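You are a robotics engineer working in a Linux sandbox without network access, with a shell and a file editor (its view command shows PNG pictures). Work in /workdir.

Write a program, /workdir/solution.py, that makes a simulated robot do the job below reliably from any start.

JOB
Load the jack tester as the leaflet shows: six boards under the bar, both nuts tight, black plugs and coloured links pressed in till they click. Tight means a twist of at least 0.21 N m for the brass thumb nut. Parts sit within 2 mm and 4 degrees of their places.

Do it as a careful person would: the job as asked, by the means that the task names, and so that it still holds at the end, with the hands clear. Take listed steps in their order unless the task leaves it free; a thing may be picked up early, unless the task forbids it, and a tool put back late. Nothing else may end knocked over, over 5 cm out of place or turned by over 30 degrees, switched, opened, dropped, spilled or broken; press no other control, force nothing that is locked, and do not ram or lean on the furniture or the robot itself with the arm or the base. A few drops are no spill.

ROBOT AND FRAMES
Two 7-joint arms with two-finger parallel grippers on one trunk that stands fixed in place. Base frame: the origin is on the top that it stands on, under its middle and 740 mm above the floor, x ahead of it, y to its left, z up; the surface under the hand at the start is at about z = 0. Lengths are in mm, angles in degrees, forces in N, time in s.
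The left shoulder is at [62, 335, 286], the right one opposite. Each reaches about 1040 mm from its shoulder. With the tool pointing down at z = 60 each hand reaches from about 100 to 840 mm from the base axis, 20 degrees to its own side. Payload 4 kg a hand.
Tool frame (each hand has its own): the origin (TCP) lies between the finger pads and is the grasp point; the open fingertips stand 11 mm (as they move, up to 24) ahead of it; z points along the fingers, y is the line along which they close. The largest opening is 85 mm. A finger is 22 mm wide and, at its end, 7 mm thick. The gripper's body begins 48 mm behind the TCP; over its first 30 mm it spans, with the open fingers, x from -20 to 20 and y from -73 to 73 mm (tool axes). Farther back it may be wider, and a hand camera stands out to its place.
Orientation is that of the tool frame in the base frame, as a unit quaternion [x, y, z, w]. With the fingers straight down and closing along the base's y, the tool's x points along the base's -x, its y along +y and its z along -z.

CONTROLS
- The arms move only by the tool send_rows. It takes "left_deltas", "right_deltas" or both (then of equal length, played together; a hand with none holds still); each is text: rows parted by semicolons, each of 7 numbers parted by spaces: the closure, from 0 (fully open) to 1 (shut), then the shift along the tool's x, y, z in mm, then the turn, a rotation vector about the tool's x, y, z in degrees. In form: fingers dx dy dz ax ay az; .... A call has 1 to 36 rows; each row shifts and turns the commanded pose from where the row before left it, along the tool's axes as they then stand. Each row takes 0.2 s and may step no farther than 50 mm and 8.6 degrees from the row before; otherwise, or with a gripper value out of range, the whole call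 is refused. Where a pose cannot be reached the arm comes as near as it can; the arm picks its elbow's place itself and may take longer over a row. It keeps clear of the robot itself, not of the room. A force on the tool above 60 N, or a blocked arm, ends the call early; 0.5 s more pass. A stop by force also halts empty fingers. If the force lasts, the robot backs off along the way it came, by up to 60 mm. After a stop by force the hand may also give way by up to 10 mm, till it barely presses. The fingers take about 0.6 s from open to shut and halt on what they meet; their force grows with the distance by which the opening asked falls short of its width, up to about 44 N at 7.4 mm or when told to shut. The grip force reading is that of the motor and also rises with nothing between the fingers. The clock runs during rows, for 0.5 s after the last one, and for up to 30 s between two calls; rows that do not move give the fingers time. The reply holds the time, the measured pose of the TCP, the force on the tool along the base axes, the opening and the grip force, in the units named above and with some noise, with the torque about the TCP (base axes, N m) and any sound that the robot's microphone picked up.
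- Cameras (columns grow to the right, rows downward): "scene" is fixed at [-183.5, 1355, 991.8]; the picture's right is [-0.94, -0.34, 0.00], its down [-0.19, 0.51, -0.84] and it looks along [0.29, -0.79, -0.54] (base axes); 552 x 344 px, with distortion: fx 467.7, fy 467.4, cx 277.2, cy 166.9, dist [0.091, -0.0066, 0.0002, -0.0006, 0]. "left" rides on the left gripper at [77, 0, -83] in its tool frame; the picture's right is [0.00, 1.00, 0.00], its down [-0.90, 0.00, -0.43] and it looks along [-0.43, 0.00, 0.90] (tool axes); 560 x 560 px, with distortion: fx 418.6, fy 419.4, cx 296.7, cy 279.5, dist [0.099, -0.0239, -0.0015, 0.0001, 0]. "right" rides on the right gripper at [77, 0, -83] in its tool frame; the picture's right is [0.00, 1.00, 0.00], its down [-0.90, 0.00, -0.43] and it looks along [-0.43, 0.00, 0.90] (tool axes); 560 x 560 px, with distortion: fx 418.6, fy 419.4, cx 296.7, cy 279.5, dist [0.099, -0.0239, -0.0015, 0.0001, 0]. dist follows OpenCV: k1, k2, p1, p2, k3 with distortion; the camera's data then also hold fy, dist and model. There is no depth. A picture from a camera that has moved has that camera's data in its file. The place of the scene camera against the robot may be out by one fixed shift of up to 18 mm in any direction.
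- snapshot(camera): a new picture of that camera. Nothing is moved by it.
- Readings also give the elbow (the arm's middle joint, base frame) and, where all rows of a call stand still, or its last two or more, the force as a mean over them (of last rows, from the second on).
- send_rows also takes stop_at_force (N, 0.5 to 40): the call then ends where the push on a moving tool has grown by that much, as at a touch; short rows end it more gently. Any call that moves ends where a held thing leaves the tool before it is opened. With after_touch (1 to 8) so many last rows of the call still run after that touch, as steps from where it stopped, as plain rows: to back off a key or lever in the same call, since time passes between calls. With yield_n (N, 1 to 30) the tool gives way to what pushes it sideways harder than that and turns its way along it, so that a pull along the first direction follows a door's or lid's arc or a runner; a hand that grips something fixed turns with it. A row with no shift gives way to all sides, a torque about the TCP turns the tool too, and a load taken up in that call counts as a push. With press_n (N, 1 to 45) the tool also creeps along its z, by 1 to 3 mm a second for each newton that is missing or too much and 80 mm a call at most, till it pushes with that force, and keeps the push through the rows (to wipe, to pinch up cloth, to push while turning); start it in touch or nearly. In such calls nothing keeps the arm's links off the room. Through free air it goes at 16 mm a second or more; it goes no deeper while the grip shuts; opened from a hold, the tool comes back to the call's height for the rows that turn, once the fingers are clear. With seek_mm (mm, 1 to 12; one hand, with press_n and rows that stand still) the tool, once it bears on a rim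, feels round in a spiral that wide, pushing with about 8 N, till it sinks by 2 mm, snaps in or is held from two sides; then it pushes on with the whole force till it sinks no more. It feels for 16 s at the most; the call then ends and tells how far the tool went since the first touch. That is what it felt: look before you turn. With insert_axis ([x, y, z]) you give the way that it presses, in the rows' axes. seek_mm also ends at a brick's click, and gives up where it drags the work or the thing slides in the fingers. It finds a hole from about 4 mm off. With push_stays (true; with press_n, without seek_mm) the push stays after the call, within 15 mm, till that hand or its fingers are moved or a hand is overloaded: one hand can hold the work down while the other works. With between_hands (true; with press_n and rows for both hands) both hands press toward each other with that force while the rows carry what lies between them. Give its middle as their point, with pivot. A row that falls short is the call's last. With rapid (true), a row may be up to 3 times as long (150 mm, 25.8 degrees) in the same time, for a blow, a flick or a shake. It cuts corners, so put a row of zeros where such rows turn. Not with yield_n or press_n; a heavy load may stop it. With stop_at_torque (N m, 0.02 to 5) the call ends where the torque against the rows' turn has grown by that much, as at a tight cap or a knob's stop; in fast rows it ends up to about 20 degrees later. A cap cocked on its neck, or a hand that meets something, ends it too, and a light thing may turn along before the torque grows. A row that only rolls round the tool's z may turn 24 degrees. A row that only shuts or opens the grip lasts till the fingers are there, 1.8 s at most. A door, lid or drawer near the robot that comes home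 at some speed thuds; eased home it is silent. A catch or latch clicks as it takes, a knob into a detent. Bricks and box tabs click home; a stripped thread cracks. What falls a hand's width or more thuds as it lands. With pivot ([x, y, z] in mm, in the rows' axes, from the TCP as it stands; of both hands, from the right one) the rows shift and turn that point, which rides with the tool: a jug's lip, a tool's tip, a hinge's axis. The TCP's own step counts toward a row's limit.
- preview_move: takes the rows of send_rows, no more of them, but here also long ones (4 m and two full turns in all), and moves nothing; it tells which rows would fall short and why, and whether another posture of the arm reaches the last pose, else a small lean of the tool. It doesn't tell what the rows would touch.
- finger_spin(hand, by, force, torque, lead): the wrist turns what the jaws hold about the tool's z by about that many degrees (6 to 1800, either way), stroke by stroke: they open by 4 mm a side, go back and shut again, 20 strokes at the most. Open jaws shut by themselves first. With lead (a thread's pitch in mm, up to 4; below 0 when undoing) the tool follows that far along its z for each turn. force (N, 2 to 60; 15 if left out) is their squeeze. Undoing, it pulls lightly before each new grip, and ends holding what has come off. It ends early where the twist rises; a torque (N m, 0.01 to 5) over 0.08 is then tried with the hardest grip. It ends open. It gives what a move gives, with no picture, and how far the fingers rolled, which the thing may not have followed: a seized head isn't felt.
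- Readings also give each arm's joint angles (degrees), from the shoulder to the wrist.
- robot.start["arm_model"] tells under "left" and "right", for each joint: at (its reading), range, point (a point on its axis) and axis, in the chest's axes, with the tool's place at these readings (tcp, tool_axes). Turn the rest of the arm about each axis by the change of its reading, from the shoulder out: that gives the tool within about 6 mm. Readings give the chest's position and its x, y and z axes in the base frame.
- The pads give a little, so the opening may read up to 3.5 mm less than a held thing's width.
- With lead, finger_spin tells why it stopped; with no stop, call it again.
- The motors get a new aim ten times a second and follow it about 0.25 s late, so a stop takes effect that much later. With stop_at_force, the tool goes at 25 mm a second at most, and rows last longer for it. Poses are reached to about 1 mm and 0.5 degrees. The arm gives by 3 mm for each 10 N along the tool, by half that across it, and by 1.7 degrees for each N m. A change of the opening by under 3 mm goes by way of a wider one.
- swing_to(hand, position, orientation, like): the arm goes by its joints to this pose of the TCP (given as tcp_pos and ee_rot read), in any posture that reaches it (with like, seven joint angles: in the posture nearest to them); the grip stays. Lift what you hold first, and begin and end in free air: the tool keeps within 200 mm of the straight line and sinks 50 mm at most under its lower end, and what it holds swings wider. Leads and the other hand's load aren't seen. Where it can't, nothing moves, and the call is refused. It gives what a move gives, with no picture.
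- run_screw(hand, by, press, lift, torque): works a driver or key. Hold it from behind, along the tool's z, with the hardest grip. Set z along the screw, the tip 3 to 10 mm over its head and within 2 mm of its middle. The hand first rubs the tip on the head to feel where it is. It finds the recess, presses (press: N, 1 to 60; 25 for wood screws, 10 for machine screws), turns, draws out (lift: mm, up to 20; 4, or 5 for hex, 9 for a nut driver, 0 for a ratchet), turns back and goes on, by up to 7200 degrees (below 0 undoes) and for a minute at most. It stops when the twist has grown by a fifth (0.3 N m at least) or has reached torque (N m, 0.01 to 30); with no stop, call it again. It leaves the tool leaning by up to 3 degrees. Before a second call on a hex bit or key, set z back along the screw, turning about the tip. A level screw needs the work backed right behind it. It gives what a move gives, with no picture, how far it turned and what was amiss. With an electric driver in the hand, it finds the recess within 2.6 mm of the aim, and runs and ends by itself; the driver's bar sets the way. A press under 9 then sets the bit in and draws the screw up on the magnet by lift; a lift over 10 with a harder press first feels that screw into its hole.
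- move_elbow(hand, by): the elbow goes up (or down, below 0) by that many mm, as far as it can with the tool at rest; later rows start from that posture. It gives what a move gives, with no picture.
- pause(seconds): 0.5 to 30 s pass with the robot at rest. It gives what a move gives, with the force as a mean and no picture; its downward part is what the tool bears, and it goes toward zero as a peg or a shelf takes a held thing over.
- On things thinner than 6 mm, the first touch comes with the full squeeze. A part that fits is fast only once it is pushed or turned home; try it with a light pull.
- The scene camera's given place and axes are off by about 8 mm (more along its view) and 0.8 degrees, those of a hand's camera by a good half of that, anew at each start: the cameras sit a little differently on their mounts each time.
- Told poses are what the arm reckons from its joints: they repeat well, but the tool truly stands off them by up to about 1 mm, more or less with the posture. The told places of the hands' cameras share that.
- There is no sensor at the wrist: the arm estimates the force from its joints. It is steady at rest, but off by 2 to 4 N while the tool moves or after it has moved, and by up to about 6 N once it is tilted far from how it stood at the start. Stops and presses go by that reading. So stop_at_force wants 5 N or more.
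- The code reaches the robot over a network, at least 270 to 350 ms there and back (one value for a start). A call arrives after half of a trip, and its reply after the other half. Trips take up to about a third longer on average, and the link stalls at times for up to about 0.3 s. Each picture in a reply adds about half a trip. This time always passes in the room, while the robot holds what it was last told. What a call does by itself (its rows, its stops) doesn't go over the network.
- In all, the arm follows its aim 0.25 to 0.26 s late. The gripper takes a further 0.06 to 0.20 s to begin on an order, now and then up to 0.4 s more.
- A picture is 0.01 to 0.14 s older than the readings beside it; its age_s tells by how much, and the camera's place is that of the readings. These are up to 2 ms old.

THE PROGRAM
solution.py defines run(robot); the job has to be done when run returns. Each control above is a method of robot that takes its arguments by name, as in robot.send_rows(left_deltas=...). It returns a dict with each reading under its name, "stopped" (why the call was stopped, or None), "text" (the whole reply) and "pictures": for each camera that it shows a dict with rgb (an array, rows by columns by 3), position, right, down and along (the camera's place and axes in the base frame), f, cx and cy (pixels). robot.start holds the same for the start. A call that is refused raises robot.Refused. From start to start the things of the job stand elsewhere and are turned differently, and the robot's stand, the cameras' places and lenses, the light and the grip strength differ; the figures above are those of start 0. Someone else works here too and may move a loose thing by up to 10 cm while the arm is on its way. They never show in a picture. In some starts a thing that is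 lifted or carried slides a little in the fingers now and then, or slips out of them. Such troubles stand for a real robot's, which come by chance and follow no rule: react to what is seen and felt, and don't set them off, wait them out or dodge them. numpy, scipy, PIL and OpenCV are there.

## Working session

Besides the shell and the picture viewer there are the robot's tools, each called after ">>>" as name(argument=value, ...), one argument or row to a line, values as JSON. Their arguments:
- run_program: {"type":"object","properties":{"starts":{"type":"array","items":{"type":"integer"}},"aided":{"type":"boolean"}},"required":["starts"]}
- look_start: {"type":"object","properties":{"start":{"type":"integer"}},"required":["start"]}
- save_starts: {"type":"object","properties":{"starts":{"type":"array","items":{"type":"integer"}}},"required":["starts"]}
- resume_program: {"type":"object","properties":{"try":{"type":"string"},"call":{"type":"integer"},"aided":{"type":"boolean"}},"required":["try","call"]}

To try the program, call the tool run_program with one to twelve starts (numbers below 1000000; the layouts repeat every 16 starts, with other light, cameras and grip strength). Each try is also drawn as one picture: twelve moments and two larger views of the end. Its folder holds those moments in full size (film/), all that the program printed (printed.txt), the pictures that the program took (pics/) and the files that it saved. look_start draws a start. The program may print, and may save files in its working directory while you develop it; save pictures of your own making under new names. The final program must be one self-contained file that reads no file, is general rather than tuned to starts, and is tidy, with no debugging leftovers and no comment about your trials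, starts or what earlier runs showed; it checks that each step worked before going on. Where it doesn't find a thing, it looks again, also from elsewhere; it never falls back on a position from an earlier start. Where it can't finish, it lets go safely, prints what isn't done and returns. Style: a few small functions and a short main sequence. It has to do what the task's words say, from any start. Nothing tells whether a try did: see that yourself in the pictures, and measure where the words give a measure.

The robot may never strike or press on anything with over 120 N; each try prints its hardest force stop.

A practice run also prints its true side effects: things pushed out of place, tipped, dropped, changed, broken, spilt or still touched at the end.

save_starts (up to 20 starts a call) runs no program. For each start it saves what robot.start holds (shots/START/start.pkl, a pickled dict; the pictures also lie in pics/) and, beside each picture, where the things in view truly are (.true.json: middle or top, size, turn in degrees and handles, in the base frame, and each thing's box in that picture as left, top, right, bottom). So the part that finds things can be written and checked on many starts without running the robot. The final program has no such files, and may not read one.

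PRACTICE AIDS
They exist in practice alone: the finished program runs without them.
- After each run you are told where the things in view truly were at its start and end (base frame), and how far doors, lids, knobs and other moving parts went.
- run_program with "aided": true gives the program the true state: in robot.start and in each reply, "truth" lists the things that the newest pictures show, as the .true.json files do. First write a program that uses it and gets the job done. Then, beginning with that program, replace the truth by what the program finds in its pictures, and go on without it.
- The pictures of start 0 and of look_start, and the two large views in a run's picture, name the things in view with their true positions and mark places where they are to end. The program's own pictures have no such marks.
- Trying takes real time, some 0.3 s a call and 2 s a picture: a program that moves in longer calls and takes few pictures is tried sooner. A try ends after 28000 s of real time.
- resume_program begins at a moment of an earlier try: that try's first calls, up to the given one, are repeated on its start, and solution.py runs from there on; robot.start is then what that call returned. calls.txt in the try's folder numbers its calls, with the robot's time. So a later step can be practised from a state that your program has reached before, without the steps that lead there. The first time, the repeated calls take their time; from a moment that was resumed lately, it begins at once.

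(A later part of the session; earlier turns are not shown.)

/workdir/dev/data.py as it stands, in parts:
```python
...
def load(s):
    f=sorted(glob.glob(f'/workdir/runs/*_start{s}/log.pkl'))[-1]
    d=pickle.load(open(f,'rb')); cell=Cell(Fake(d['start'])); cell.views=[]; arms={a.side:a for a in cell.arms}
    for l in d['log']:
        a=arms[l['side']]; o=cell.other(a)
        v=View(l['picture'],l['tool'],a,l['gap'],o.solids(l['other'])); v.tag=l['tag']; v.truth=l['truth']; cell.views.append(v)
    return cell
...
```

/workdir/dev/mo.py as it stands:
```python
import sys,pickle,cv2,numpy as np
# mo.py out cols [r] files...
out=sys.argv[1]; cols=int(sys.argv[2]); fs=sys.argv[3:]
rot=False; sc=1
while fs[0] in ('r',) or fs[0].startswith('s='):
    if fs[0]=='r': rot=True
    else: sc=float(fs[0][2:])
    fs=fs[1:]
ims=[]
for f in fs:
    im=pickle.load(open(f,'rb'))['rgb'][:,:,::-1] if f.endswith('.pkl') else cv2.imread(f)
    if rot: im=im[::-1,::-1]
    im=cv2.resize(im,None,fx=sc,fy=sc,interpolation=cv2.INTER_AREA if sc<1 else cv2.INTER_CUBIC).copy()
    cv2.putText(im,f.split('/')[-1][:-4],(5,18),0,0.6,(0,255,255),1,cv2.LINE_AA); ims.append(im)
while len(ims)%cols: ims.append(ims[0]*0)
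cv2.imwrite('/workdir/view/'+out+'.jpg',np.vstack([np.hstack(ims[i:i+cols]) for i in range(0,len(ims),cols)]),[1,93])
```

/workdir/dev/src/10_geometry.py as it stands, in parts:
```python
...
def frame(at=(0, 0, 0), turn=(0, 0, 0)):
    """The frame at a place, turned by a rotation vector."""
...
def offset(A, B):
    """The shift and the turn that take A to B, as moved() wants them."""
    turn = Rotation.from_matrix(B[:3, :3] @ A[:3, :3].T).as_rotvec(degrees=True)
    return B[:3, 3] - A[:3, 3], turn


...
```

```bash
cd /workdir && cat > dev/tr.sh <<'E'
#!/bin/bash
# tr.sh run from to : compact trace between call numbers
awk -v a=$2 -v b=$3 '$1 ~ /^[0-9]+$/ {n=$1} n>=a && n<=b' /workdir/runs/$1/trace.txt | sed -E 's/ \[[0-9]+\+[0-9.]+\]//; s/ q=\[[^]]*\]//; s/send_ //; s/ t=[0-9.]+//; s/\{.stop_at_force.: ([0-9.]+)\}/SF\1/; s/stopped in row ([0-9]+) \([a-z]+ hand\)/STOP\1/; s/; the commanded pose is now the measured one//' | cut -c1-${4:-260}
E
chmod +x dev/tr.sh; grep -n -E "# (board|bar|nut|plug|red|yellow|blue)" runs/008_start1/trace.txt | cut -c1-120; dev/tr.sh 008_start1 40 75
```

```text
43:      # board [431.1 386.4  -0.1  -0.    0.  109. ] score 0.72 tilt 0.0
76:      # board [ 473.   267.5    1.1   -0.8    0.4 -153.8] score 0.78 tilt 1.0
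107:      # board [479.3 200.   -0.1   0.    0.    2.9] score 0.74 tilt 0.0
140:      # board [ 70.7 152.8  -0.1   0.   -0.  -20.4] score 0.86 tilt 0.0
176:      # board gone
181:      # board [172.2 104.2  -0.1   0.   -0.  166.2] score 0.85 tilt 0.0
213:      # board [480.1 338.8  -0.1   0.   -0.  111.2] score 0.81 tilt 0.0
245:      # bar [454.9  -4.9  20.8   0.    0.  -90. ] score 0.99 tilt 0.0
276:      # nut [ 167.8 -131.3    8.3   -2.2   -0.9  -41.7] score 0.74 tilt 2.0
309:      # nut no direct
310:      # nut no direct
316:      # plug [493.7 -79.1   8.8 -11.5 -77.2   9.2] score 0.83 tilt 33.0
368:      # plug [ 209.4 -192.1    6.5  -11.1  -89.6  -12.5] score 0.81 tilt 30.0
422:      # plug [ 479.9 -239.6    7.6   18.   -88.7    9. ] score 0.85 tilt 30.0
478:      # plug [ 448.7 -276.7    6.5  -68.2  -70.5  -69.6] score 0.79 tilt 30.0
526:      # plug no direct
527:      # plug no direct
528:      # plug no direct
529:      # plug no direct
535:      # blue link [ 123.  -186.    18.9    0.4   -0.9  -81.8] score 0.93 tilt 15.0
590:      # yellow link [ 234.2 -344.6   20.1    0.2    0.1 -106.7] score 0.97 tilt 15.0
646:      # red link [  99.9 -253.4   19.6   -0.8    0.9   45.6] score 0.92 tilt 16.0
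40 r n=11  p=[412.8,346.4,117.6] F=[1.1,-1.1,2.3] gap=85.2/0.1 
41 snaps r
      # board [431.1 386.4  -0.1  -0.    0.  109. ] score 0.72 tilt 0.0
42 r n=32  p=[108.3,-600.1,293.6] F=[0.2,0.4,0.5] gap=85.2/0.0 
43 swing r  p=[108.8,-601.3,294.4] F=[0.0,1.3,0.6] gap=85.2/0.2 
44 l n=15  p=[423.1,383.4,104.3] F=[1.1,0.5,0.0] gap=20.4/0.1 
45 snaps l
      # hover score 0.89
46 l n=4  p=[423.2,383.9,46.8] F=[1.2,1.4,1.0] gap=20.4/0.0 
47 l n=6 SF8 p=[424.3,383.4,35.2] F=[1.9,0.8,0.3] gap=20.4/0.2 
      # at grip [ 0.  -0.7 -0.4  0.3  0.  -0.2]
48 l n=1  p=[424.4,383.2,35.4] F=[0.9,1.5,-0.1] gap=0.0/33.8 
49 l n=7  p=[423.8,383.6,95.4] F=[0.6,0.4,-0.4] gap=0.0/34.4 
50 l n=24  p=[297.5,95.4,108.7] F=[0.9,0.5,-0.4] gap=0.0/34.9 
51 l n=4  p=[296.6,94.7,82.6] F=[0.4,0.8,-0.5] gap=0.0/34.4 
52 snaps l
      # in hand [-2.3  0.  -0.1  0.   0.5  0.9] score 0.00
      # tester off [-0.25, -0.23, 0.01, 0.0, -0.0, -0.0]
      # part off [-0.6  0.1 11.   0.1  0.1 -0.1]
53 l n=2  p=[297.8,94.1,82.2] F=[0.0,-0.1,-1.6] gap=0.0/33.8 
      # part off [ 0.9 -0.8 10.5 -0.2 -0.3  0.1]
54 l n=11 SF6 p=[296.8,95.6,68.3] F=[0.9,0.5,-1.3] gap=0.0/34.6 
      # part off [-0.4  0.9 -3.3  0.1  0.1  0.1]
55 l n=3  p=[296.8,95.5,68.4] F=[0.9,0.6,-1.2] gap=0.0/34.4 
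      # part off [-0.4  0.8 -3.2  0.1  0.1  0.1]
56 snaps l
57 l n=1  p=[296.8,95.5,68.4] F=[0.8,0.7,-1.0] gap=18.8/0.1 
58 l n=6  p=[297.4,95.2,138.0] F=[1.2,0.5,-0.7] gap=18.8/0.0 
59 l n=1  p=[297.5,95.3,137.7] F=[1.1,0.6,-0.4] gap=85.2/0.0 
60 snaps l
      # seated [ 0.   0.  -0.2  6.6 -0.7 -0.2] score 0.08
61 l n=8  p=[474.9,278.3,125.4] F=[0.2,0.2,-0.8] gap=85.2/0.1 
62 snaps l
63 l n=19  p=[449.4,234.5,118.4] F=[-0.2,0.6,-1.9] gap=85.2/0.0 
64 snaps l
      # board [ 473.   267.5    1.1   -0.8    0.4 -153.8] score 0.78 tilt 1.0
65 l n=9  p=[478.5,259.9,105.0] F=[0.1,-0.1,0.1] gap=20.8/0.1 
66 snaps l
      # hover score 0.52
67 l n=4  p=[476.3,260.0,48.3] F=[0.6,1.1,0.4] gap=20.8/0.0 
68 l n=6 SF8 p=[477.2,260.9,35.9] F=[1.0,0.9,0.2] gap=20.8/0.0 
      # at grip [ 0.1 -0.7  0.   0.2  0.3 -0.3]
69 l n=1  p=[477.4,260.8,36.2] F=[1.0,0.8,0.9] gap=11.2/43.3 
70 l n=6  p=[477.4,261.4,96.2] F=[1.0,1.2,-0.5] gap=11.2/42.9 
71 l n=14  p=[297.7,55.3,108.2] F=[0.5,0.2,-0.1] gap=11.2/43.0 
72 l n=4  p=[297.3,55.0,83.5] F=[0.9,0.8,0.5] gap=11.2/42.7 
73 snaps l
      # in hand [ 0.9  0.  -0.2  0.   1.9  0.1] score 0.32
      # tester off [-0.33, -0.49, 0.09, 0.0, -0.0, -0.04]
      # part off [ 0.3  0.3 12.1 -0.  -0.2  0.4]
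74 l n=2  p=[297.1,55.2,81.1] F=[1.6,0.5,-0.1] gap=11.2/42.7 
      # part off [ 0.1  0.6  9.7 -0.  -0.2 -0.2]
75 l n=10 SF6 p=[297.1,54.3,72.1] F=[-0.3,0.1,0.7] gap=11.2/43.2 STOP10: the force on the tool changed by as much as was asked; the commanded pose now lies on the row's line,as far along as the tool got
      # part off [-0.1 -0.2  0.7  0.2  0.1 -0.2]
```

```bash
cd /workdir && sed -i 's/| cut -c1/| sed -E "s\/: the force on the tool changed by as much as was asked; the commanded pose now lies on the row.s line,as far along as the tool got\/\/" | cut -c1/' dev/tr.sh; dev/tr.sh 008_start1 203 215;  dev/tr.sh 008_start1 226 240 700; dev/tr.sh 008_start1 248 275;
```

```text
203 snaps l
      # nut [ 167.8 -131.3    8.3   -2.2   -0.9  -41.7] score 0.74 tilt 2.0
204 l n=5  p=[167.2,-127.4,99.6] F=[1.4,0.4,0.4] gap=38.0/0.0 
205 snaps l
      # hover score 0.91
206 l n=4  p=[167.8,-129.8,39.7] F=[0.7,0.4,0.5] gap=38.0/0.1 
207 l n=5 SF8 p=[168.7,-130.8,29.5] F=[1.1,1.2,0.4] gap=38.0/0.1 
      # at grip [ 0.4 -0.8 -0.6  0.1 -0.1  0.1]
208 l n=1  p=[168.9,-130.9,29.8] F=[1.3,1.1,0.1] gap=27.6/42.9 
209 l n=7  p=[168.7,-131.5,90.0] F=[0.1,0.0,-1.0] gap=27.6/43.2 
210 l n=16  p=[296.2,137.2,124.8] F=[0.8,0.3,-0.4] gap=27.6/42.2 
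211 l n=4  p=[298.0,136.6,99.5] F=[1.0,1.3,-0.3] gap=27.6/43.1 
212 snaps l
      # in hand [-0.4 -0.   0.1  0.   0.7  0. ] score 0.74
      # tester off [-0.46, 0.23, 0.05, 0.0, 0.0, 0.02]
      # part off [ 0.6  0.1 16.3 -0.3 -0.6  0.2]
213 l n=2  p=[298.2,136.5,97.3] F=[0.9,0.9,-0.3] gap=27.6/43.1 
      # part off [ 0.6  0.  14.2 -0.3  0.2 -0.2]
214 l n=13 SF6 p=[297.8,136.2,91.4] F=[1.7,1.7,0.6] gap=27.6/42.8 STOP8
      # part off [ 0.3 -0.1  8.3  0.1 -0.2 -0.2]
215 l n=3  p=[297.8,136.2,91.4] F=[2.0,1.8,0.7] gap=27.6/42.6 
      # part off [ 0.3 -0.1  8.3  0.1 -0.2 -0.3]
226 r n=25  p=[109.5,-600.2,294.2] F=[0.5,0.0,1.7] gap=85.2/0.2 
227 l n=8  p=[480.8,-80.0,87.8] F=[0.5,0.2,-0.1] gap=85.2/0.1 
228 snaps l
      # plug [493.7 -79.1   8.8 -11.5 -77.2   9.2] score 0.83 tilt 33.0
229 l n=5  p=[438.7,-75.9,88.1] F=[1.3,1.3,-1.5] gap=22.4/0.1 
230 snaps l
      # hover score 0.87
231 l n=4  p=[470.1,-77.4,38.3] F=[0.6,1.2,-1.2] gap=22.4/0.1 
232 l n=5 SF8 p=[476.3,-78.4,28.4] F=[0.9,-0.1,-0.8] gap=22.4/0.3 
      # at grip [ 0.3 -0.2  0.3  0.1  0.1  0.3]
233 l n=1  p=[476.3,-78.3,28.3] F=[0.6,0.3,-1.4] gap=12.8/43.1 
234 l n=7  p=[475.7,-78.0,88.6] F=[1.1,1.2,-2.1] gap=12.8/42.8 
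235 l n=18  p=[312.0,90.6,127.4] F=[-1.6,-0.3,0.7] gap=12.8/42.8 
236 l n=4  p=[312.0,92.0,102.8] F=[-0.7,0.1,1.4] gap=12.8/43.1 
237 snaps l
      # in hand [-0.5 -0.   0.   0.   0.4  0. ] score 0.53
      # tester off [-0.01, -0.38, 0.04, 0.0, 0.0, 0.02]
      # part off [ 0.1  1.3 18.2  0.5  0.3 -0.1]
238 l n=2  p=[311.8,90.2,101.9] F=[-0.9,0.3,1.2] gap=12.8/42.6 
      # part off [ 0.1 -0.9 17.1 -0.1 -0.3  0.5]
239 l n=14 SF6 p=[312.0,91.6,84.8] F=[-0.5,0.0,3.4] gap=12.8/42.8 
      # part off [ 0.1  0.5  0.1 -0.4  0.3  0. ]
240 l n=3  p=[312.0,91.6,84.8] F=[-0.4,0.0,3.2] gap=12.8/42.7 
      # part off [ 0.1  0.5  0.1 -0.4  0.3  0. ]
248 l n=3  p=[312.5,90.5,83.7] F=[-2.1,0.7,27.4] gap=12.8/42.8 
      # part off [ 0.3 -0.4 -0.7 -0.2  1.2 -0.3]
249 l n=3  p=[312.4,90.6,80.1] F=[-2.5,0.3,23.5] gap=12.8/42.7 
      # part off [ 0.3 -0.3 -4.4 -0.2  0.8 -0.3]
250 l n=3  p=[312.4,90.5,80.0] F=[-2.4,0.9,28.1] gap=12.8/43.0 
      # part off [ 0.3 -0.4 -4.5 -0.2  0.9 -0.3]
251 l n=3  p=[312.5,90.5,80.0] F=[-2.7,1.1,30.5] gap=12.8/42.8 
      # part off [ 0.3 -0.4 -4.4 -0.2  1.1 -0.3]
252 snaps l
253 l n=1  p=[312.5,90.5,80.0] F=[-1.3,0.6,1.0] gap=21.2/0.0 
254 l n=6  p=[360.7,79.4,117.3] F=[-1.0,0.0,2.2] gap=21.2/0.0 
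255 l n=1  p=[360.5,79.6,117.0] F=[-1.2,0.0,2.3] gap=85.2/0.1 
256 snaps l
      # seated [ 1.2 -0.3 -2.9 -0.1  1.  -5.5] score 0.64
257 l n=10  p=[269.9,-189.6,109.6] F=[0.3,0.5,1.7] gap=85.2/0.1 
258 snaps l
259 l n=10  p=[175.4,-174.6,129.3] F=[-0.7,0.5,0.3] gap=85.2/0.2 
260 snaps l
      # plug [ 209.4 -192.1    6.5  -11.1  -89.6  -12.5] score 0.81 tilt 30.0
261 l n=5  p=[159.8,-179.5,87.4] F=[0.1,1.9,-0.4] gap=22.8/0.1 
262 snaps l
      # hover score 0.68
263 l n=4  p=[187.8,-185.3,37.8] F=[1.3,1.8,-1.6] gap=22.8/0.0 
264 l n=6 SF8 p=[193.3,-188.2,28.2] F=[1.8,2.0,-0.7] gap=22.8/0.0 
      # at grip [-0.3 -0.4 -0.7  0.1 -0.2 -0.2]
265 l n=1  p=[193.2,-188.2,28.2] F=[1.9,2.0,-0.9] gap=12.8/43.1 
266 l n=7  p=[194.1,-188.2,87.7] F=[0.8,1.0,-0.9] gap=12.8/42.9 
267 l n=29  p=[317.0,65.9,123.4] F=[2.4,1.1,3.5] gap=12.8/43.2 
268 l n=4  p=[315.5,66.8,99.3] F=[0.8,1.1,4.1] gap=12.8/42.6 
269 snaps l
      # in hand [-1.9 -0.  -0.1 -0.  -0.5 -0. ] score 0.60
      # tester off [0.09, -0.59, 0.06, -0.0, 0.0, 0.04]
      # part off [ 0.4  1.7 18.   0.2 -0.5  0.1]
270 l n=2  p=[315.5,64.7,97.3] F=[1.5,0.6,2.9] gap=12.8/42.7 
      # part off [ 0.3 -0.5 16.1 -0.1 -0.1  0.1]
271 l n=13 SF6 p=[315.1,65.0,84.7] F=[1.8,1.9,3.2] gap=12.8/42.5 STOP12
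      # part off [-0.1 -0.1  3.6 -0.1 -0.   0.1]
272 l n=3  p=[315.1,65.0,84.7] F=[1.8,1.9,2.6] gap=12.8/42.9 
      # part off [-0.1 -0.1  3.5 -0.  -0.1  0.1]
273 snaps l
274 l n=3  p=[315.2,65.0,84.6] F=[1.9,2.2,5.7] gap=12.8/42.9 
      # part off [-0.1 -0.1  3.5 -0.1  0.1 -0.1]
275 l n=3  p=[315.3,65.1,84.6] F=[2.0,2.6,8.4] gap=12.8/42.9 
      # part off [ 0.  -0.   3.5 -0.2  0.1 -0. ]
```

```bash
cd /workdir/dev && cat >> data.py <<'P'
def calls(run):
    f=open(f'/workdir/runs/{run}/calls.pkl','rb'); start=pickle.load(f); out=[]
    while True:
        try: out.append(pickle.load(f))
        except (EOFError,pickle.UnpicklingError): return start,out
def told(r,side): return frame(r[side+'_tcp_pos'],Rotation.from_quat(r[side+'_ee_rot']).as_rotvec(degrees=True))
P
cat > t_cmd.py <<'P'
from data import *
start,C=calls('008_start1'); cmd={s:told(start,s) for s in('left','right')}; E=[]; last={}
for n,(name,k,r) in enumerate(C,1):
    if name=='snapshot': continue
    side=k.get('hand') or ('left' if 'left_deltas' in k else 'right'); M=told(r,side); old=cmd[side]
    if name=='send_rows':
        for row in k[side+'_deltas'].split(';'):
            v=np.array(row.split(),float); cmd[side]=cmd[side]@frame(v[1:4],v[4:])
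    e=np.concatenate(offset(cmd[side],M))
    if 44<=n<=100 or 250<n<272: print(n,side[0],name[:4],'%.1f'%norm(offset(old,cmd[side])[0]),e.round(1),(r['stopped'] or '')[:18])
    if r['stopped'] or name!='send_rows': cmd[side]=M if name!='swing_to' else frame(k['position'],Rotation.from_quat(k['orientation']).as_rotvec(degrees=True))
P
python3 t_cmd.py
```

```text
44 l send 426.2 [-0.2 -0.6 -0.3 -0.2  0.2  0.2] 
46 l send 57.5 [-0.8 -0.7 -0.3  0.1  0.1 -0.1] 
47 l send 12.0 [-0.2 -1.   0.1 -0.  -0.1  0.2] 
48 l send 0.0 [-0.1 -1.2  0.3 -0.1  0.1  0.1] 
49 l send 60.0 [-0.6 -0.7  0.3 -0.1  0.1  0.1] 
50 l send 315.4 [-0.2 -0.3  1.3 -0.   0.1 -0.1] 
51 l send 25.1 [-1.  -0.6  0.3  0.1  0.2 -0.2] 
53 l send 1.1 [-0.4 -1.2  0.9 -0.1 -0.1 -0. ] 
54 l send 13.6 [-0.7 -0.4  0.6  0.  -0.   0.1] 
55 l send 0.0 [-0.7 -0.5  0.7  0.  -0.   0.1] 
57 l send 0.0 [-0.7 -0.5  0.7  0.  -0.   0.1] 
58 l send 70.0 [-0.2 -0.4  0.3  0.  -0.   0.1] 
59 l send 0.0 [-0.1 -0.3 -0.   0.  -0.   0.1] 
61 l send 256.3 [-1.2 -0.7 -0.3 -0.  -0.  -0.2] 
63 l send 51.4 [-0.9 -0.7  0.3  0.2 -0.1  0. ] 
65 l send 40.2 [-0.3 -0.7 -0.5 -0.   0.  -0.1] 
67 l send 57.1 [-1.3 -0.9 -0.1 -0.3  0.2 -0.2] 
68 l send 12.4 [-1.2 -0.3 -0.2 -0.1 -0.2  0.1] 
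69 l send 0.0 [-1.  -0.4  0.1 -0.1 -0.2  0.1] 
70 l send 60.0 [-1.2  0.3  0.1 -0.1 -0.2  0.1] 
71 l send 274.0 [-0.5  0.  -0.2 -0.1  0.4 -0.1] 
72 l send 24.9 [-0.8 -0.1  0.1 -0.1  0.2  0.2] 
74 l send 2.2 [-0.9  0.4 -0.2 -0.2 -0.  -0. ] 
75 l send 12.7 [-1.   0.1  3.5  0.1  0.  -0.2] stopped in row 10 
76 l send 0.0 [0.1 0.  0.  0.  0.  0. ] 
78 l send 0.0 [ 0.1  0.  -0.1  0.   0.   0. ] 
79 l send 70.0 [-0.3 -0.3  0.2 -0.  -0.2 -0. ] 
80 l send 0.0 [-0.5 -0.1 -0.1  0.   0.   0. ] 
82 l send 239.3 [-0.2  0.4 -0.4  0.1  0.1  0.1] 
84 l send 77.0 [-0.4 -0.3  0.6 -0.2 -0.1  0.3] 
86 l send 78.0 [ 0.4  0.4  0.3 -0.1 -0.4  0. ] 
88 l send 57.8 [-0.7 -0.3  0.3 -0.2 -0.2 -0.2] 
89 l send 12.1 [ 0.1  0.5  0.   0.  -0.3  0. ] 
90 l send 0.0 [ 0.2  0.5  0.3 -0.  -0.4  0. ] 
91 l send 60.0 [-0.9 -0.1  0.3  0.  -0.3  0. ] 
92 l send 266.2 [-0.6  0.   0.1  0.1 -0.1  0.3] 
93 l send 25.8 [-0.8 -0.8  0.4  0.1 -0.1  0.1] 
95 l send 2.5 [-0.5 -0.7  0.5  0.1 -0.1 -0.2] 
96 l send 13.1 [ 0.  -0.6  2.8  0.1  0.1  0. ] stopped in row 10 
97 l send 0.0 [ 0.1 -0.2  0.   0.   0.   0. ] 
99 l send 0.0 [ 0.1 -0.1 -0.1  0.   0.   0. ] 
100 l send 70.0 [-0.2 -0.4 -0.2 -0.1 -0.1  0.2] 
251 l send 1.5 [ 0.5 -0.7 11.6 -0.1  0.8 -0.2] 
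253 l send 0.0 [ 0.5 -0.7 11.6  0.   0.7 -0.1] 
254 l send 70.0 [ 0.6  0.1 -0.6 -0.2  0.1 -0.1] 
255 l send 0.0 [ 0.4  0.3 -0.9 -0.1  0.1 -0.1] 
257 l send 284.0 [-0.9  0.6 -0.2 -0.  -0.2 -0.2] 
259 l send 97.2 [-1.2  1.5  0.4 -0.1  0.1 -0.3] 
261 l send 44.3 [-1.1  0.7 -0.3 -0.2 -0.1 -0.2] 
263 l send 57.2 [-0.9  1.3 -0.3 -0.   0.1 -0.1] 
264 l send 12.0 [-1.1  0.9  0.4 -0.2 -0.1 -0. ] 
265 l send 0.0 [-1.2  0.9  0.4 -0.2 -0.1 -0. ] 
266 l send 60.0 [-0.4  1.  -0.1 -0.2 -0.1 -0. ] 
267 l send 284.3 [ 0.8  0.9 -1.1  0.   0.2 -0.4] 
268 l send 24.8 [ 0.3  1.5 -0.4 -0.   0.1 -0.2] 
270 l send 2.1 [ 0.5  1.1 -1.3 -0.2 -0.1 -0.1] 
271 l send 17.2 [ 0.4  1.   3.3 -0.2 -0.1 -0.1] stopped in row 12 
```

```bash
cd /workdir && dev/tr.sh 008_start1 186 198; dev/tr.sh 008_start1 216 222 800; dev/tr.sh 008_start1 241 247 | grep -v '#' ; dev/tr.sh 008_start1 276 285 | grep -v '#'; grep -n -i -E "click|sound|thud" runs/008_start1/trace.txt | cut -c1-20,90-400
```

```text
186 l n=5 SF8 p=[455.2,-4.8,38.5] F=[0.5,0.9,0.2] gap=36.0/0.0 
      # at grip [ 0.1  0.2 -0.  -0.  -0.2  0.3]
187 l n=1  p=[455.3,-4.8,38.7] F=[0.3,0.6,0.3] gap=26.0/42.6 
188 l n=7  p=[455.1,-5.2,98.9] F=[0.8,1.5,-2.4] gap=26.0/42.6 
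189 l n=9  p=[296.7,-4.8,117.3] F=[1.3,0.4,-1.4] gap=26.0/42.3 
190 l n=4  p=[297.7,-5.1,91.1] F=[0.5,0.5,-2.1] gap=26.0/42.8 
191 snaps l
      # in hand [-0.5 -0.  -0.  -0.  -0.3  0.1] score 0.38
      # tester off [-0.39, -0.44, 0.09, 0.0, 0.0, 0.0]
      # part off [ 1.   0.3 23.1  0.1 -0.2 -0. ]
192 l n=2  p=[297.2,-6.0,90.3] F=[0.8,-0.2,-2.0] gap=26.0/42.9 
      # part off [ 0.4 -0.7 22.3 -0.3  0.  -0. ]
193 l n=18 SF6 p=[297.1,-5.6,67.9] F=[0.1,1.2,0.6] gap=26.0/43.3 STOP17
      # part off [ 0.3 -0.2 -0.1 -0.2  0.  -0. ]
194 l n=3  p=[297.1,-5.5,67.9] F=[0.3,0.8,0.1] gap=26.0/42.2 
      # part off [ 0.3 -0.1 -0.1 -0.2  0.  -0. ]
195 snaps l
196 l n=1  p=[297.1,-5.5,67.9] F=[0.6,0.7,-0.1] gap=34.4/0.1 
197 l n=6  p=[296.7,-5.8,138.2] F=[0.4,-0.4,-0.4] gap=34.4/0.0 
198 l n=1  p=[296.8,-5.7,137.8] F=[0.4,-0.6,-0.8] gap=84.8/0.1 
216 finge l {'by': 1800,'force': 15,'torque': 0.3,'lead': 1.25} p=[296.8,137.7,88.2] F=[0.3,0.6,-0.7] gap=41.6/0.0 fingers rolled: 940.0 | strokes: 6
      # part off [  0.2  -0.2   5.    0.6  -1.1 140.3]
217 finge l {'by': 1800,'force': 15,'torque': 0.3,'lead': 1.25} p=[296.8,136.5,85.6] F=[0.7,0.8,-0.7] gap=41.6/0.1 fingers rolled: 900.0 | strokes: 6
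      # part off [  0.4  -1.4   2.4  -0.2  -1.6 139.8]
218 finge l {'by': 1800,'force': 15,'torque': 0.3,'lead': 1.25} p=[296.6,136.9,85.1] F=[0.4,0.3,-1.0] gap=41.6/0.0 fingers rolled: 342.0 | strokes: 4 | stopped: the twist at the wrist rose to the torque asked for
      # part off [   1.1   -0.5    2.     0.9    0.6 -163.8]
219 snaps l
220 l n=1  p=[296.8,137.0,85.1] F=[-0.1,0.1,-0.8] gap=36.4/0.1 
221 l n=6  p=[295.4,136.6,155.1] F=[-0.2,0.2,-1.0] gap=36.4/0.0 
222 l n=1  p=[295.4,136.5,154.9] F=[-0.5,0.2,-1.2] gap=85.2/0.1 
241 snaps l
242 l n=3  p=[312.1,91.5,84.7] F=[-0.8,0.7,8.4] gap=12.8/42.5 
243 l n=3  p=[312.2,91.4,84.7] F=[-1.0,0.8,10.9] gap=12.8/42.2 
244 l n=3  p=[312.3,91.3,84.5] F=[-1.2,1.2,15.9] gap=12.8/42.6 
245 l n=3  p=[312.3,91.1,84.5] F=[-1.6,1.6,18.7] gap=12.8/42.1 
246 l n=3  p=[312.5,90.7,84.1] F=[-1.8,1.8,23.2] gap=12.8/42.8 
247 l n=3  p=[312.4,90.4,83.8] F=[-2.1,0.3,24.9] gap=12.8/42.9 
276 l n=3  p=[315.4,64.9,83.7] F=[1.9,2.8,10.9] gap=12.8/43.0 
277 l n=3  p=[315.4,65.4,83.2] F=[1.8,3.2,12.4] gap=12.8/42.3 
278 l n=3  p=[315.5,65.1,80.8] F=[1.5,3.2,10.8] gap=12.8/42.8 
279 l n=3  p=[315.5,65.0,79.7] F=[1.7,3.2,10.9] gap=12.8/42.9 heard: snap
280 l n=3  p=[315.6,65.0,79.0] F=[1.8,3.2,12.3] gap=12.8/42.9 
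281 l n=3  p=[315.7,65.0,78.8] F=[1.9,4.0,16.8] gap=12.8/43.5 
282 l n=3  p=[315.7,65.0,78.7] F=[2.5,5.5,19.7] gap=12.8/42.8 
283 l n=3  p=[315.8,65.0,78.6] F=[1.7,4.7,22.0] gap=12.8/42.5 
284 snaps l
285 l n=1  p=[315.9,65.1,78.8] F=[1.8,1.8,2.6] gap=21.2/0.2 
```

```bash
cd /workdir && grep -E "heard|finge" runs/008_start1/trace.txt | sed -E 's/ q=\[[^]]*\]//' | cut -c1-150; dev/tr.sh 008_start1 385 400 | grep -v 'snaps' | paste - - | sed -E 's/ +/ /g; s/p=\[[^]]*\]//' | cut -c1-170; cd dev; python3 - <<'P'
from data import *
s,C=calls('008_start1')
for n in (217,278): print({k:v for k,v in C[n][2].items() if not k.startswith(('left','right','chest','truth','text'))})
P
python3 mo.py a 3 s=0.7 ../runs/008_start1/pics/{073,191,212,269,283,284}_*.png ../runs/008_start1/pics/38[0-9]*.png 2>/dev/null || ls ../runs/008_start1/pics | grep png | tr '\n' ' '
```

```text
216 [409+52.9] finge l {'by': 1800,'force': 15,'torque': 0.3,'lead': 1.25} t=526.3 p=[296.8,137.7,88.2] F=[0.3,0.6,-0.7] gap=41.6/0.0 fingers rolled: 
217 [462+53.0] finge l {'by': 1800,'force': 15,'torque': 0.3,'lead': 1.25} t=597.9 p=[296.8,136.5,85.6] F=[0.7,0.8,-0.7] gap=41.6/0.1 fingers rolled: 
218 [515+38.7] finge l {'by': 1800,'force': 15,'torque': 0.3,'lead': 1.25} t=638.8 p=[296.6,136.9,85.1] F=[0.4,0.3,-1.0] gap=41.6/0.0 fingers rolled: 
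279 [690+2.5] send_ l n=3  t=746.1 p=[315.5,65.0,79.7] F=[1.7,3.2,10.9] gap=12.8/42.9 heard: snap
314 [792+2.4] send_ l n=3  t=821.3 p=[316.0,21.1,80.6] F=[0.7,1.2,12.1] gap=12.8/43.1 heard: snap
348 [895+3.5] send_ r n=3  t=889.9 p=[315.9,-35.4,79.9] F=[1.0,3.5,5.8] gap=12.4/42.7 heard: snap
388 [977+1.3] send_ l n=3  t=967.5 p=[359.9,-92.7,69.3] F=[0.3,1.7,13.7] gap=12.8/43.2 heard: snap
423 [1038+1.1] send_ l n=3  t=1038.8 p=[360.2,-1.1,70.6] F=[0.2,2.9,13.0] gap=12.8/42.7 heard: snap
458 [1102+1.5] send_ l n=3  t=1116.5 p=[360.0,89.6,69.8] F=[-1.5,3.2,13.5] gap=12.8/43.5 heard: snap
385 l n=3  F=[0.3,2.0,12.4] gap=12.8/42.8 	 # part off [ 0.6 -0.4 5. -0.2 -0.4 -0.4]
386 l n=3  F=[-0.1,2.4,14.1] gap=12.8/42.5 	 # part off [ 0.6 -0.5 4.6 -0.2 -0.4 -0.4]
387 l n=3  F=[0.4,1.3,12.7] gap=12.8/42.7 	 # part off [ 0.2 -0.8 2. -0. -0.5 -0.1]
388 l n=3  F=[0.3,1.7,13.7] gap=12.8/43.2 heard: snap	 # part off [ 0.4 -0.8 0.6 0. -0.3 0. ]
390 l n=1  F=[1.0,0.6,0.9] gap=20.8/0.0 	391 l n=6 p=[358.9,-73.9,130.9] F=[0.4,0.5,1.2] gap=20.8/0.2 
392 l n=1  F=[0.9,0.3,1.5] gap=85.2/0.2 	 # seated [ 0.1 -0.7 1.3 0.4 0.1 0.1] score 0.91
394 r n=11  F=[1.4,0.5,0.7] gap=85.2/0.2 	396 l n=28 p=[108.7,601.0,291.4] F=[-0.3,0.9,-0.5] gap=85.2/0.0 
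397 r n=15  F=[1.8,1.8,1.3] gap=85.2/0.0 	 # yellow link [ 234.2 -344.6 20.1 0.2 0.1 -106.7] score 0.97 tilt 15.0
399 r n=19  F=[2.3,1.5,1.2] gap=85.2/0.0 	400 l n=36 p=[314.9,-283.2,166.4] F=[2.3,1.1,1.3] gap=22.8/0.0 
{'stopped': 'the twist at the wrist rose to the torque asked for', 'time': 638.8, 'fingers rolled': 342.0, 'strokes': 4, 'pictures': {}}
{'stopped': None, 'time': 746.1, 'heard': 'snap', 'pictures': {}}
000_left.png 000_right.png 000_scene.png 002_left.png 004_left.png 010_left.png 013_left.png 015_left.png 021_right.png 023_right.png 026_right.png 029_right.png 031_right.png 034_right.png 036_right.png 039_right.png 041_right.png 044_left.png 046_left.png 049_left.png 053_right.png 059_left.png 068_left.png 072_left.png 077_left.png 079_left.png 082_left.png 084_left.png 092_left.png 097_left.png 102_left.png 104_left.png 106_left.png 109_left.png 117_left.png 121_left.png 126_left.png 129_left.png 133_left.png 139_right.png 148_right.png 153_right.png 157_right.png 159_right.png 163_left.png 165_left.png 167_left.png 171_right.png 179_right.png 183_right.png 187_right.png 190_left.png 192_left.png 194_left.png 203_left.png 207_left.png 211_left.png 214_left.png 216_left.png 218_left.png 226_left.png 230_left.png 234_left.png 236_left.png 239_left.png 241_left.png 248_left.png 258_left.png 262_left.png 264_right.png 267_left.png 269_left.png 277_left.png 281_left.png 292_left.png 296_left.png 298_left.png 301_left.png 303_left.png 310_left.png 314_left.png 326_left.png 330_left.png 332_left.png 336_right.png 341_left.png 348_left.png 352_left.png 363_left.png 368_left.png 370_left.png 374_right.png 376_right.png 384_right.png 388_right.png 399_right.png 403_right.png 406_right.png 408_right.png 413_left.png 420_left.png 424_left.png 435_left.png 440_left.png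 442_right.png 445_right.png 449_left.png 456_left.png 461_left.png 472_left.png 476_left.png 478_left.png 482_right.png 486_left.png 493_left.png 497_left.png 508_left.png 512_left.png 
```

```bash
cd /workdir && ls -la . dev dev/src && wc -l dev/src/*
```

```text
.:
total 108
drwxr-xr-x  8 agent agent  4096 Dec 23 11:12 .
drwxr-xr-x 22 root  root   4096 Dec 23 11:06 ..
drwxr-xr-x  4 agent agent  4096 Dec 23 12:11 dev
drwxr-xr-x  2 agent agent  4096 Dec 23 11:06 pics
drwxr-xr-x 21 agent agent  4096 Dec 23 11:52 runs
drwxr-xr-x 18 agent agent  4096 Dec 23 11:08 shots
-rw-r--r--  1 agent agent 72938 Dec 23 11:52 solution.py
drwxr-xr-x  3 agent agent  4096 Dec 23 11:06 start0
drwxr-xr-x  2 agent agent  4096 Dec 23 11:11 view

dev:
total 208
drwxr-xr-x 4 agent agent  4096 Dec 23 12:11 .
drwxr-xr-x 8 agent agent  4096 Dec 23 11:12 ..
drwxr-xr-x 2 agent agent  4096 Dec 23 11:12 __pycache__
-rw-r--r-- 1 agent agent  3315 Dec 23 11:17 ba0.py
-rw-r--r-- 1 agent agent  3023 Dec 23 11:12 base.py
-rw-r--r-- 1 agent agent   232 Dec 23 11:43 both.sh
-rwxr-xr-x 1 agent agent   385 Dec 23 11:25 build.sh
-rw-r--r-- 1 agent agent  7349 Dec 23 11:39 cal.pkl
-rw-r--r-- 1 agent agent  9169 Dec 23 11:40 cal2.pkl
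-rw-r--r-- 1 agent agent 66820 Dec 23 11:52 core.py
-rw-r--r-- 1 agent agent  3665 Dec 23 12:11 data.py
-rw-r--r-- 1 agent agent  3055 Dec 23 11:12 kin.py
-rw-r--r-- 1 agent agent  1600 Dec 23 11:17 meas.py
-rw-r--r-- 1 agent agent   758 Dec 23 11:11 mo.py
-rw-r--r-- 1 agent agent   548 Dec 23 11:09 mont.py
drwxr-xr-x 2 agent agent  4096 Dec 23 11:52 src
-rw-r--r-- 1 agent agent   767 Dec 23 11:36 t_cal.py
-rw-r--r-- 1 agent agent  1761 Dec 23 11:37 t_cal2.py
-rw-r--r-- 1 agent agent  1041 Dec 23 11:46 t_close.py
-rw-r--r-- 1 agent agent   775 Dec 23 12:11 t_cmd.py
-rw-r--r-- 1 agent agent  2197 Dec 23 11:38 t_col.py
-rw-r--r-- 1 agent agent  1416 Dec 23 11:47 t_dim.py
-rw-r--r-- 1 agent agent   878 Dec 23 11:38 t_fing.py
-rw-r--r-- 1 agent agent  1114 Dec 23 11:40 t_leaf.py
-rw-r--r-- 1 agent agent   773 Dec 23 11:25 t_mast.py
-rw-r--r-- 1 agent agent  1296 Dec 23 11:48 t_plan.py
-rw-r--r-- 1 agent agent   869 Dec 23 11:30 t_room.py
-rw-r--r-- 1 agent agent   340 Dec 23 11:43 t_show.py
-rw-r--r-- 1 agent agent   913 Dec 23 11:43 t_spot.py
-rwxr-xr-x 1 agent agent   544 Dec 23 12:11 tr.sh
-rw-r--r-- 1 agent agent  2085 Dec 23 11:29 x_log.py
-rw-r--r-- 1 agent agent  4029 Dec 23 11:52 x_phys.py
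-rw-r--r-- 1 agent agent  2333 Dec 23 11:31 x_survey.py

dev/src:
total 88
drwxr-xr-x 2 agent agent  4096 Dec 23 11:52 .
drwxr-xr-x 4 agent agent  4096 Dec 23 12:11 ..
-rw-r--r-- 1 agent agent  7221 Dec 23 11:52 10_geometry.py
-rw-r--r-- 1 agent agent  4173 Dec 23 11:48 20_models.py
-rw-r--r-- 1 agent agent 11605 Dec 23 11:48 30_arm.py
-rw-r--r-- 1 agent agent  4669 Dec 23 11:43 40_view.py
-rw-r--r-- 1 agent agent  7243 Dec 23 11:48 45_fit.py
-rw-r--r-- 1 agent agent 14420 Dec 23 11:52 50_parts.py
-rw-r--r-- 1 agent agent  5776 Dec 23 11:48 60_cell.py
-rw-r--r-- 1 agent agent  3574 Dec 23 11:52 65_look.py
-rw-r--r-- 1 agent agent  8123 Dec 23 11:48 70_plan.py
  184 dev/src/10_geometry.py
   84 dev/src/20_models.py
  250 dev/src/30_arm.py
   94 dev/src/40_view.py
  118 dev/src/45_fit.py
  270 dev/src/50_parts.py
  112 dev/src/60_cell.py
   72 dev/src/65_look.py
  156 dev/src/70_plan.py
 1340 total
```

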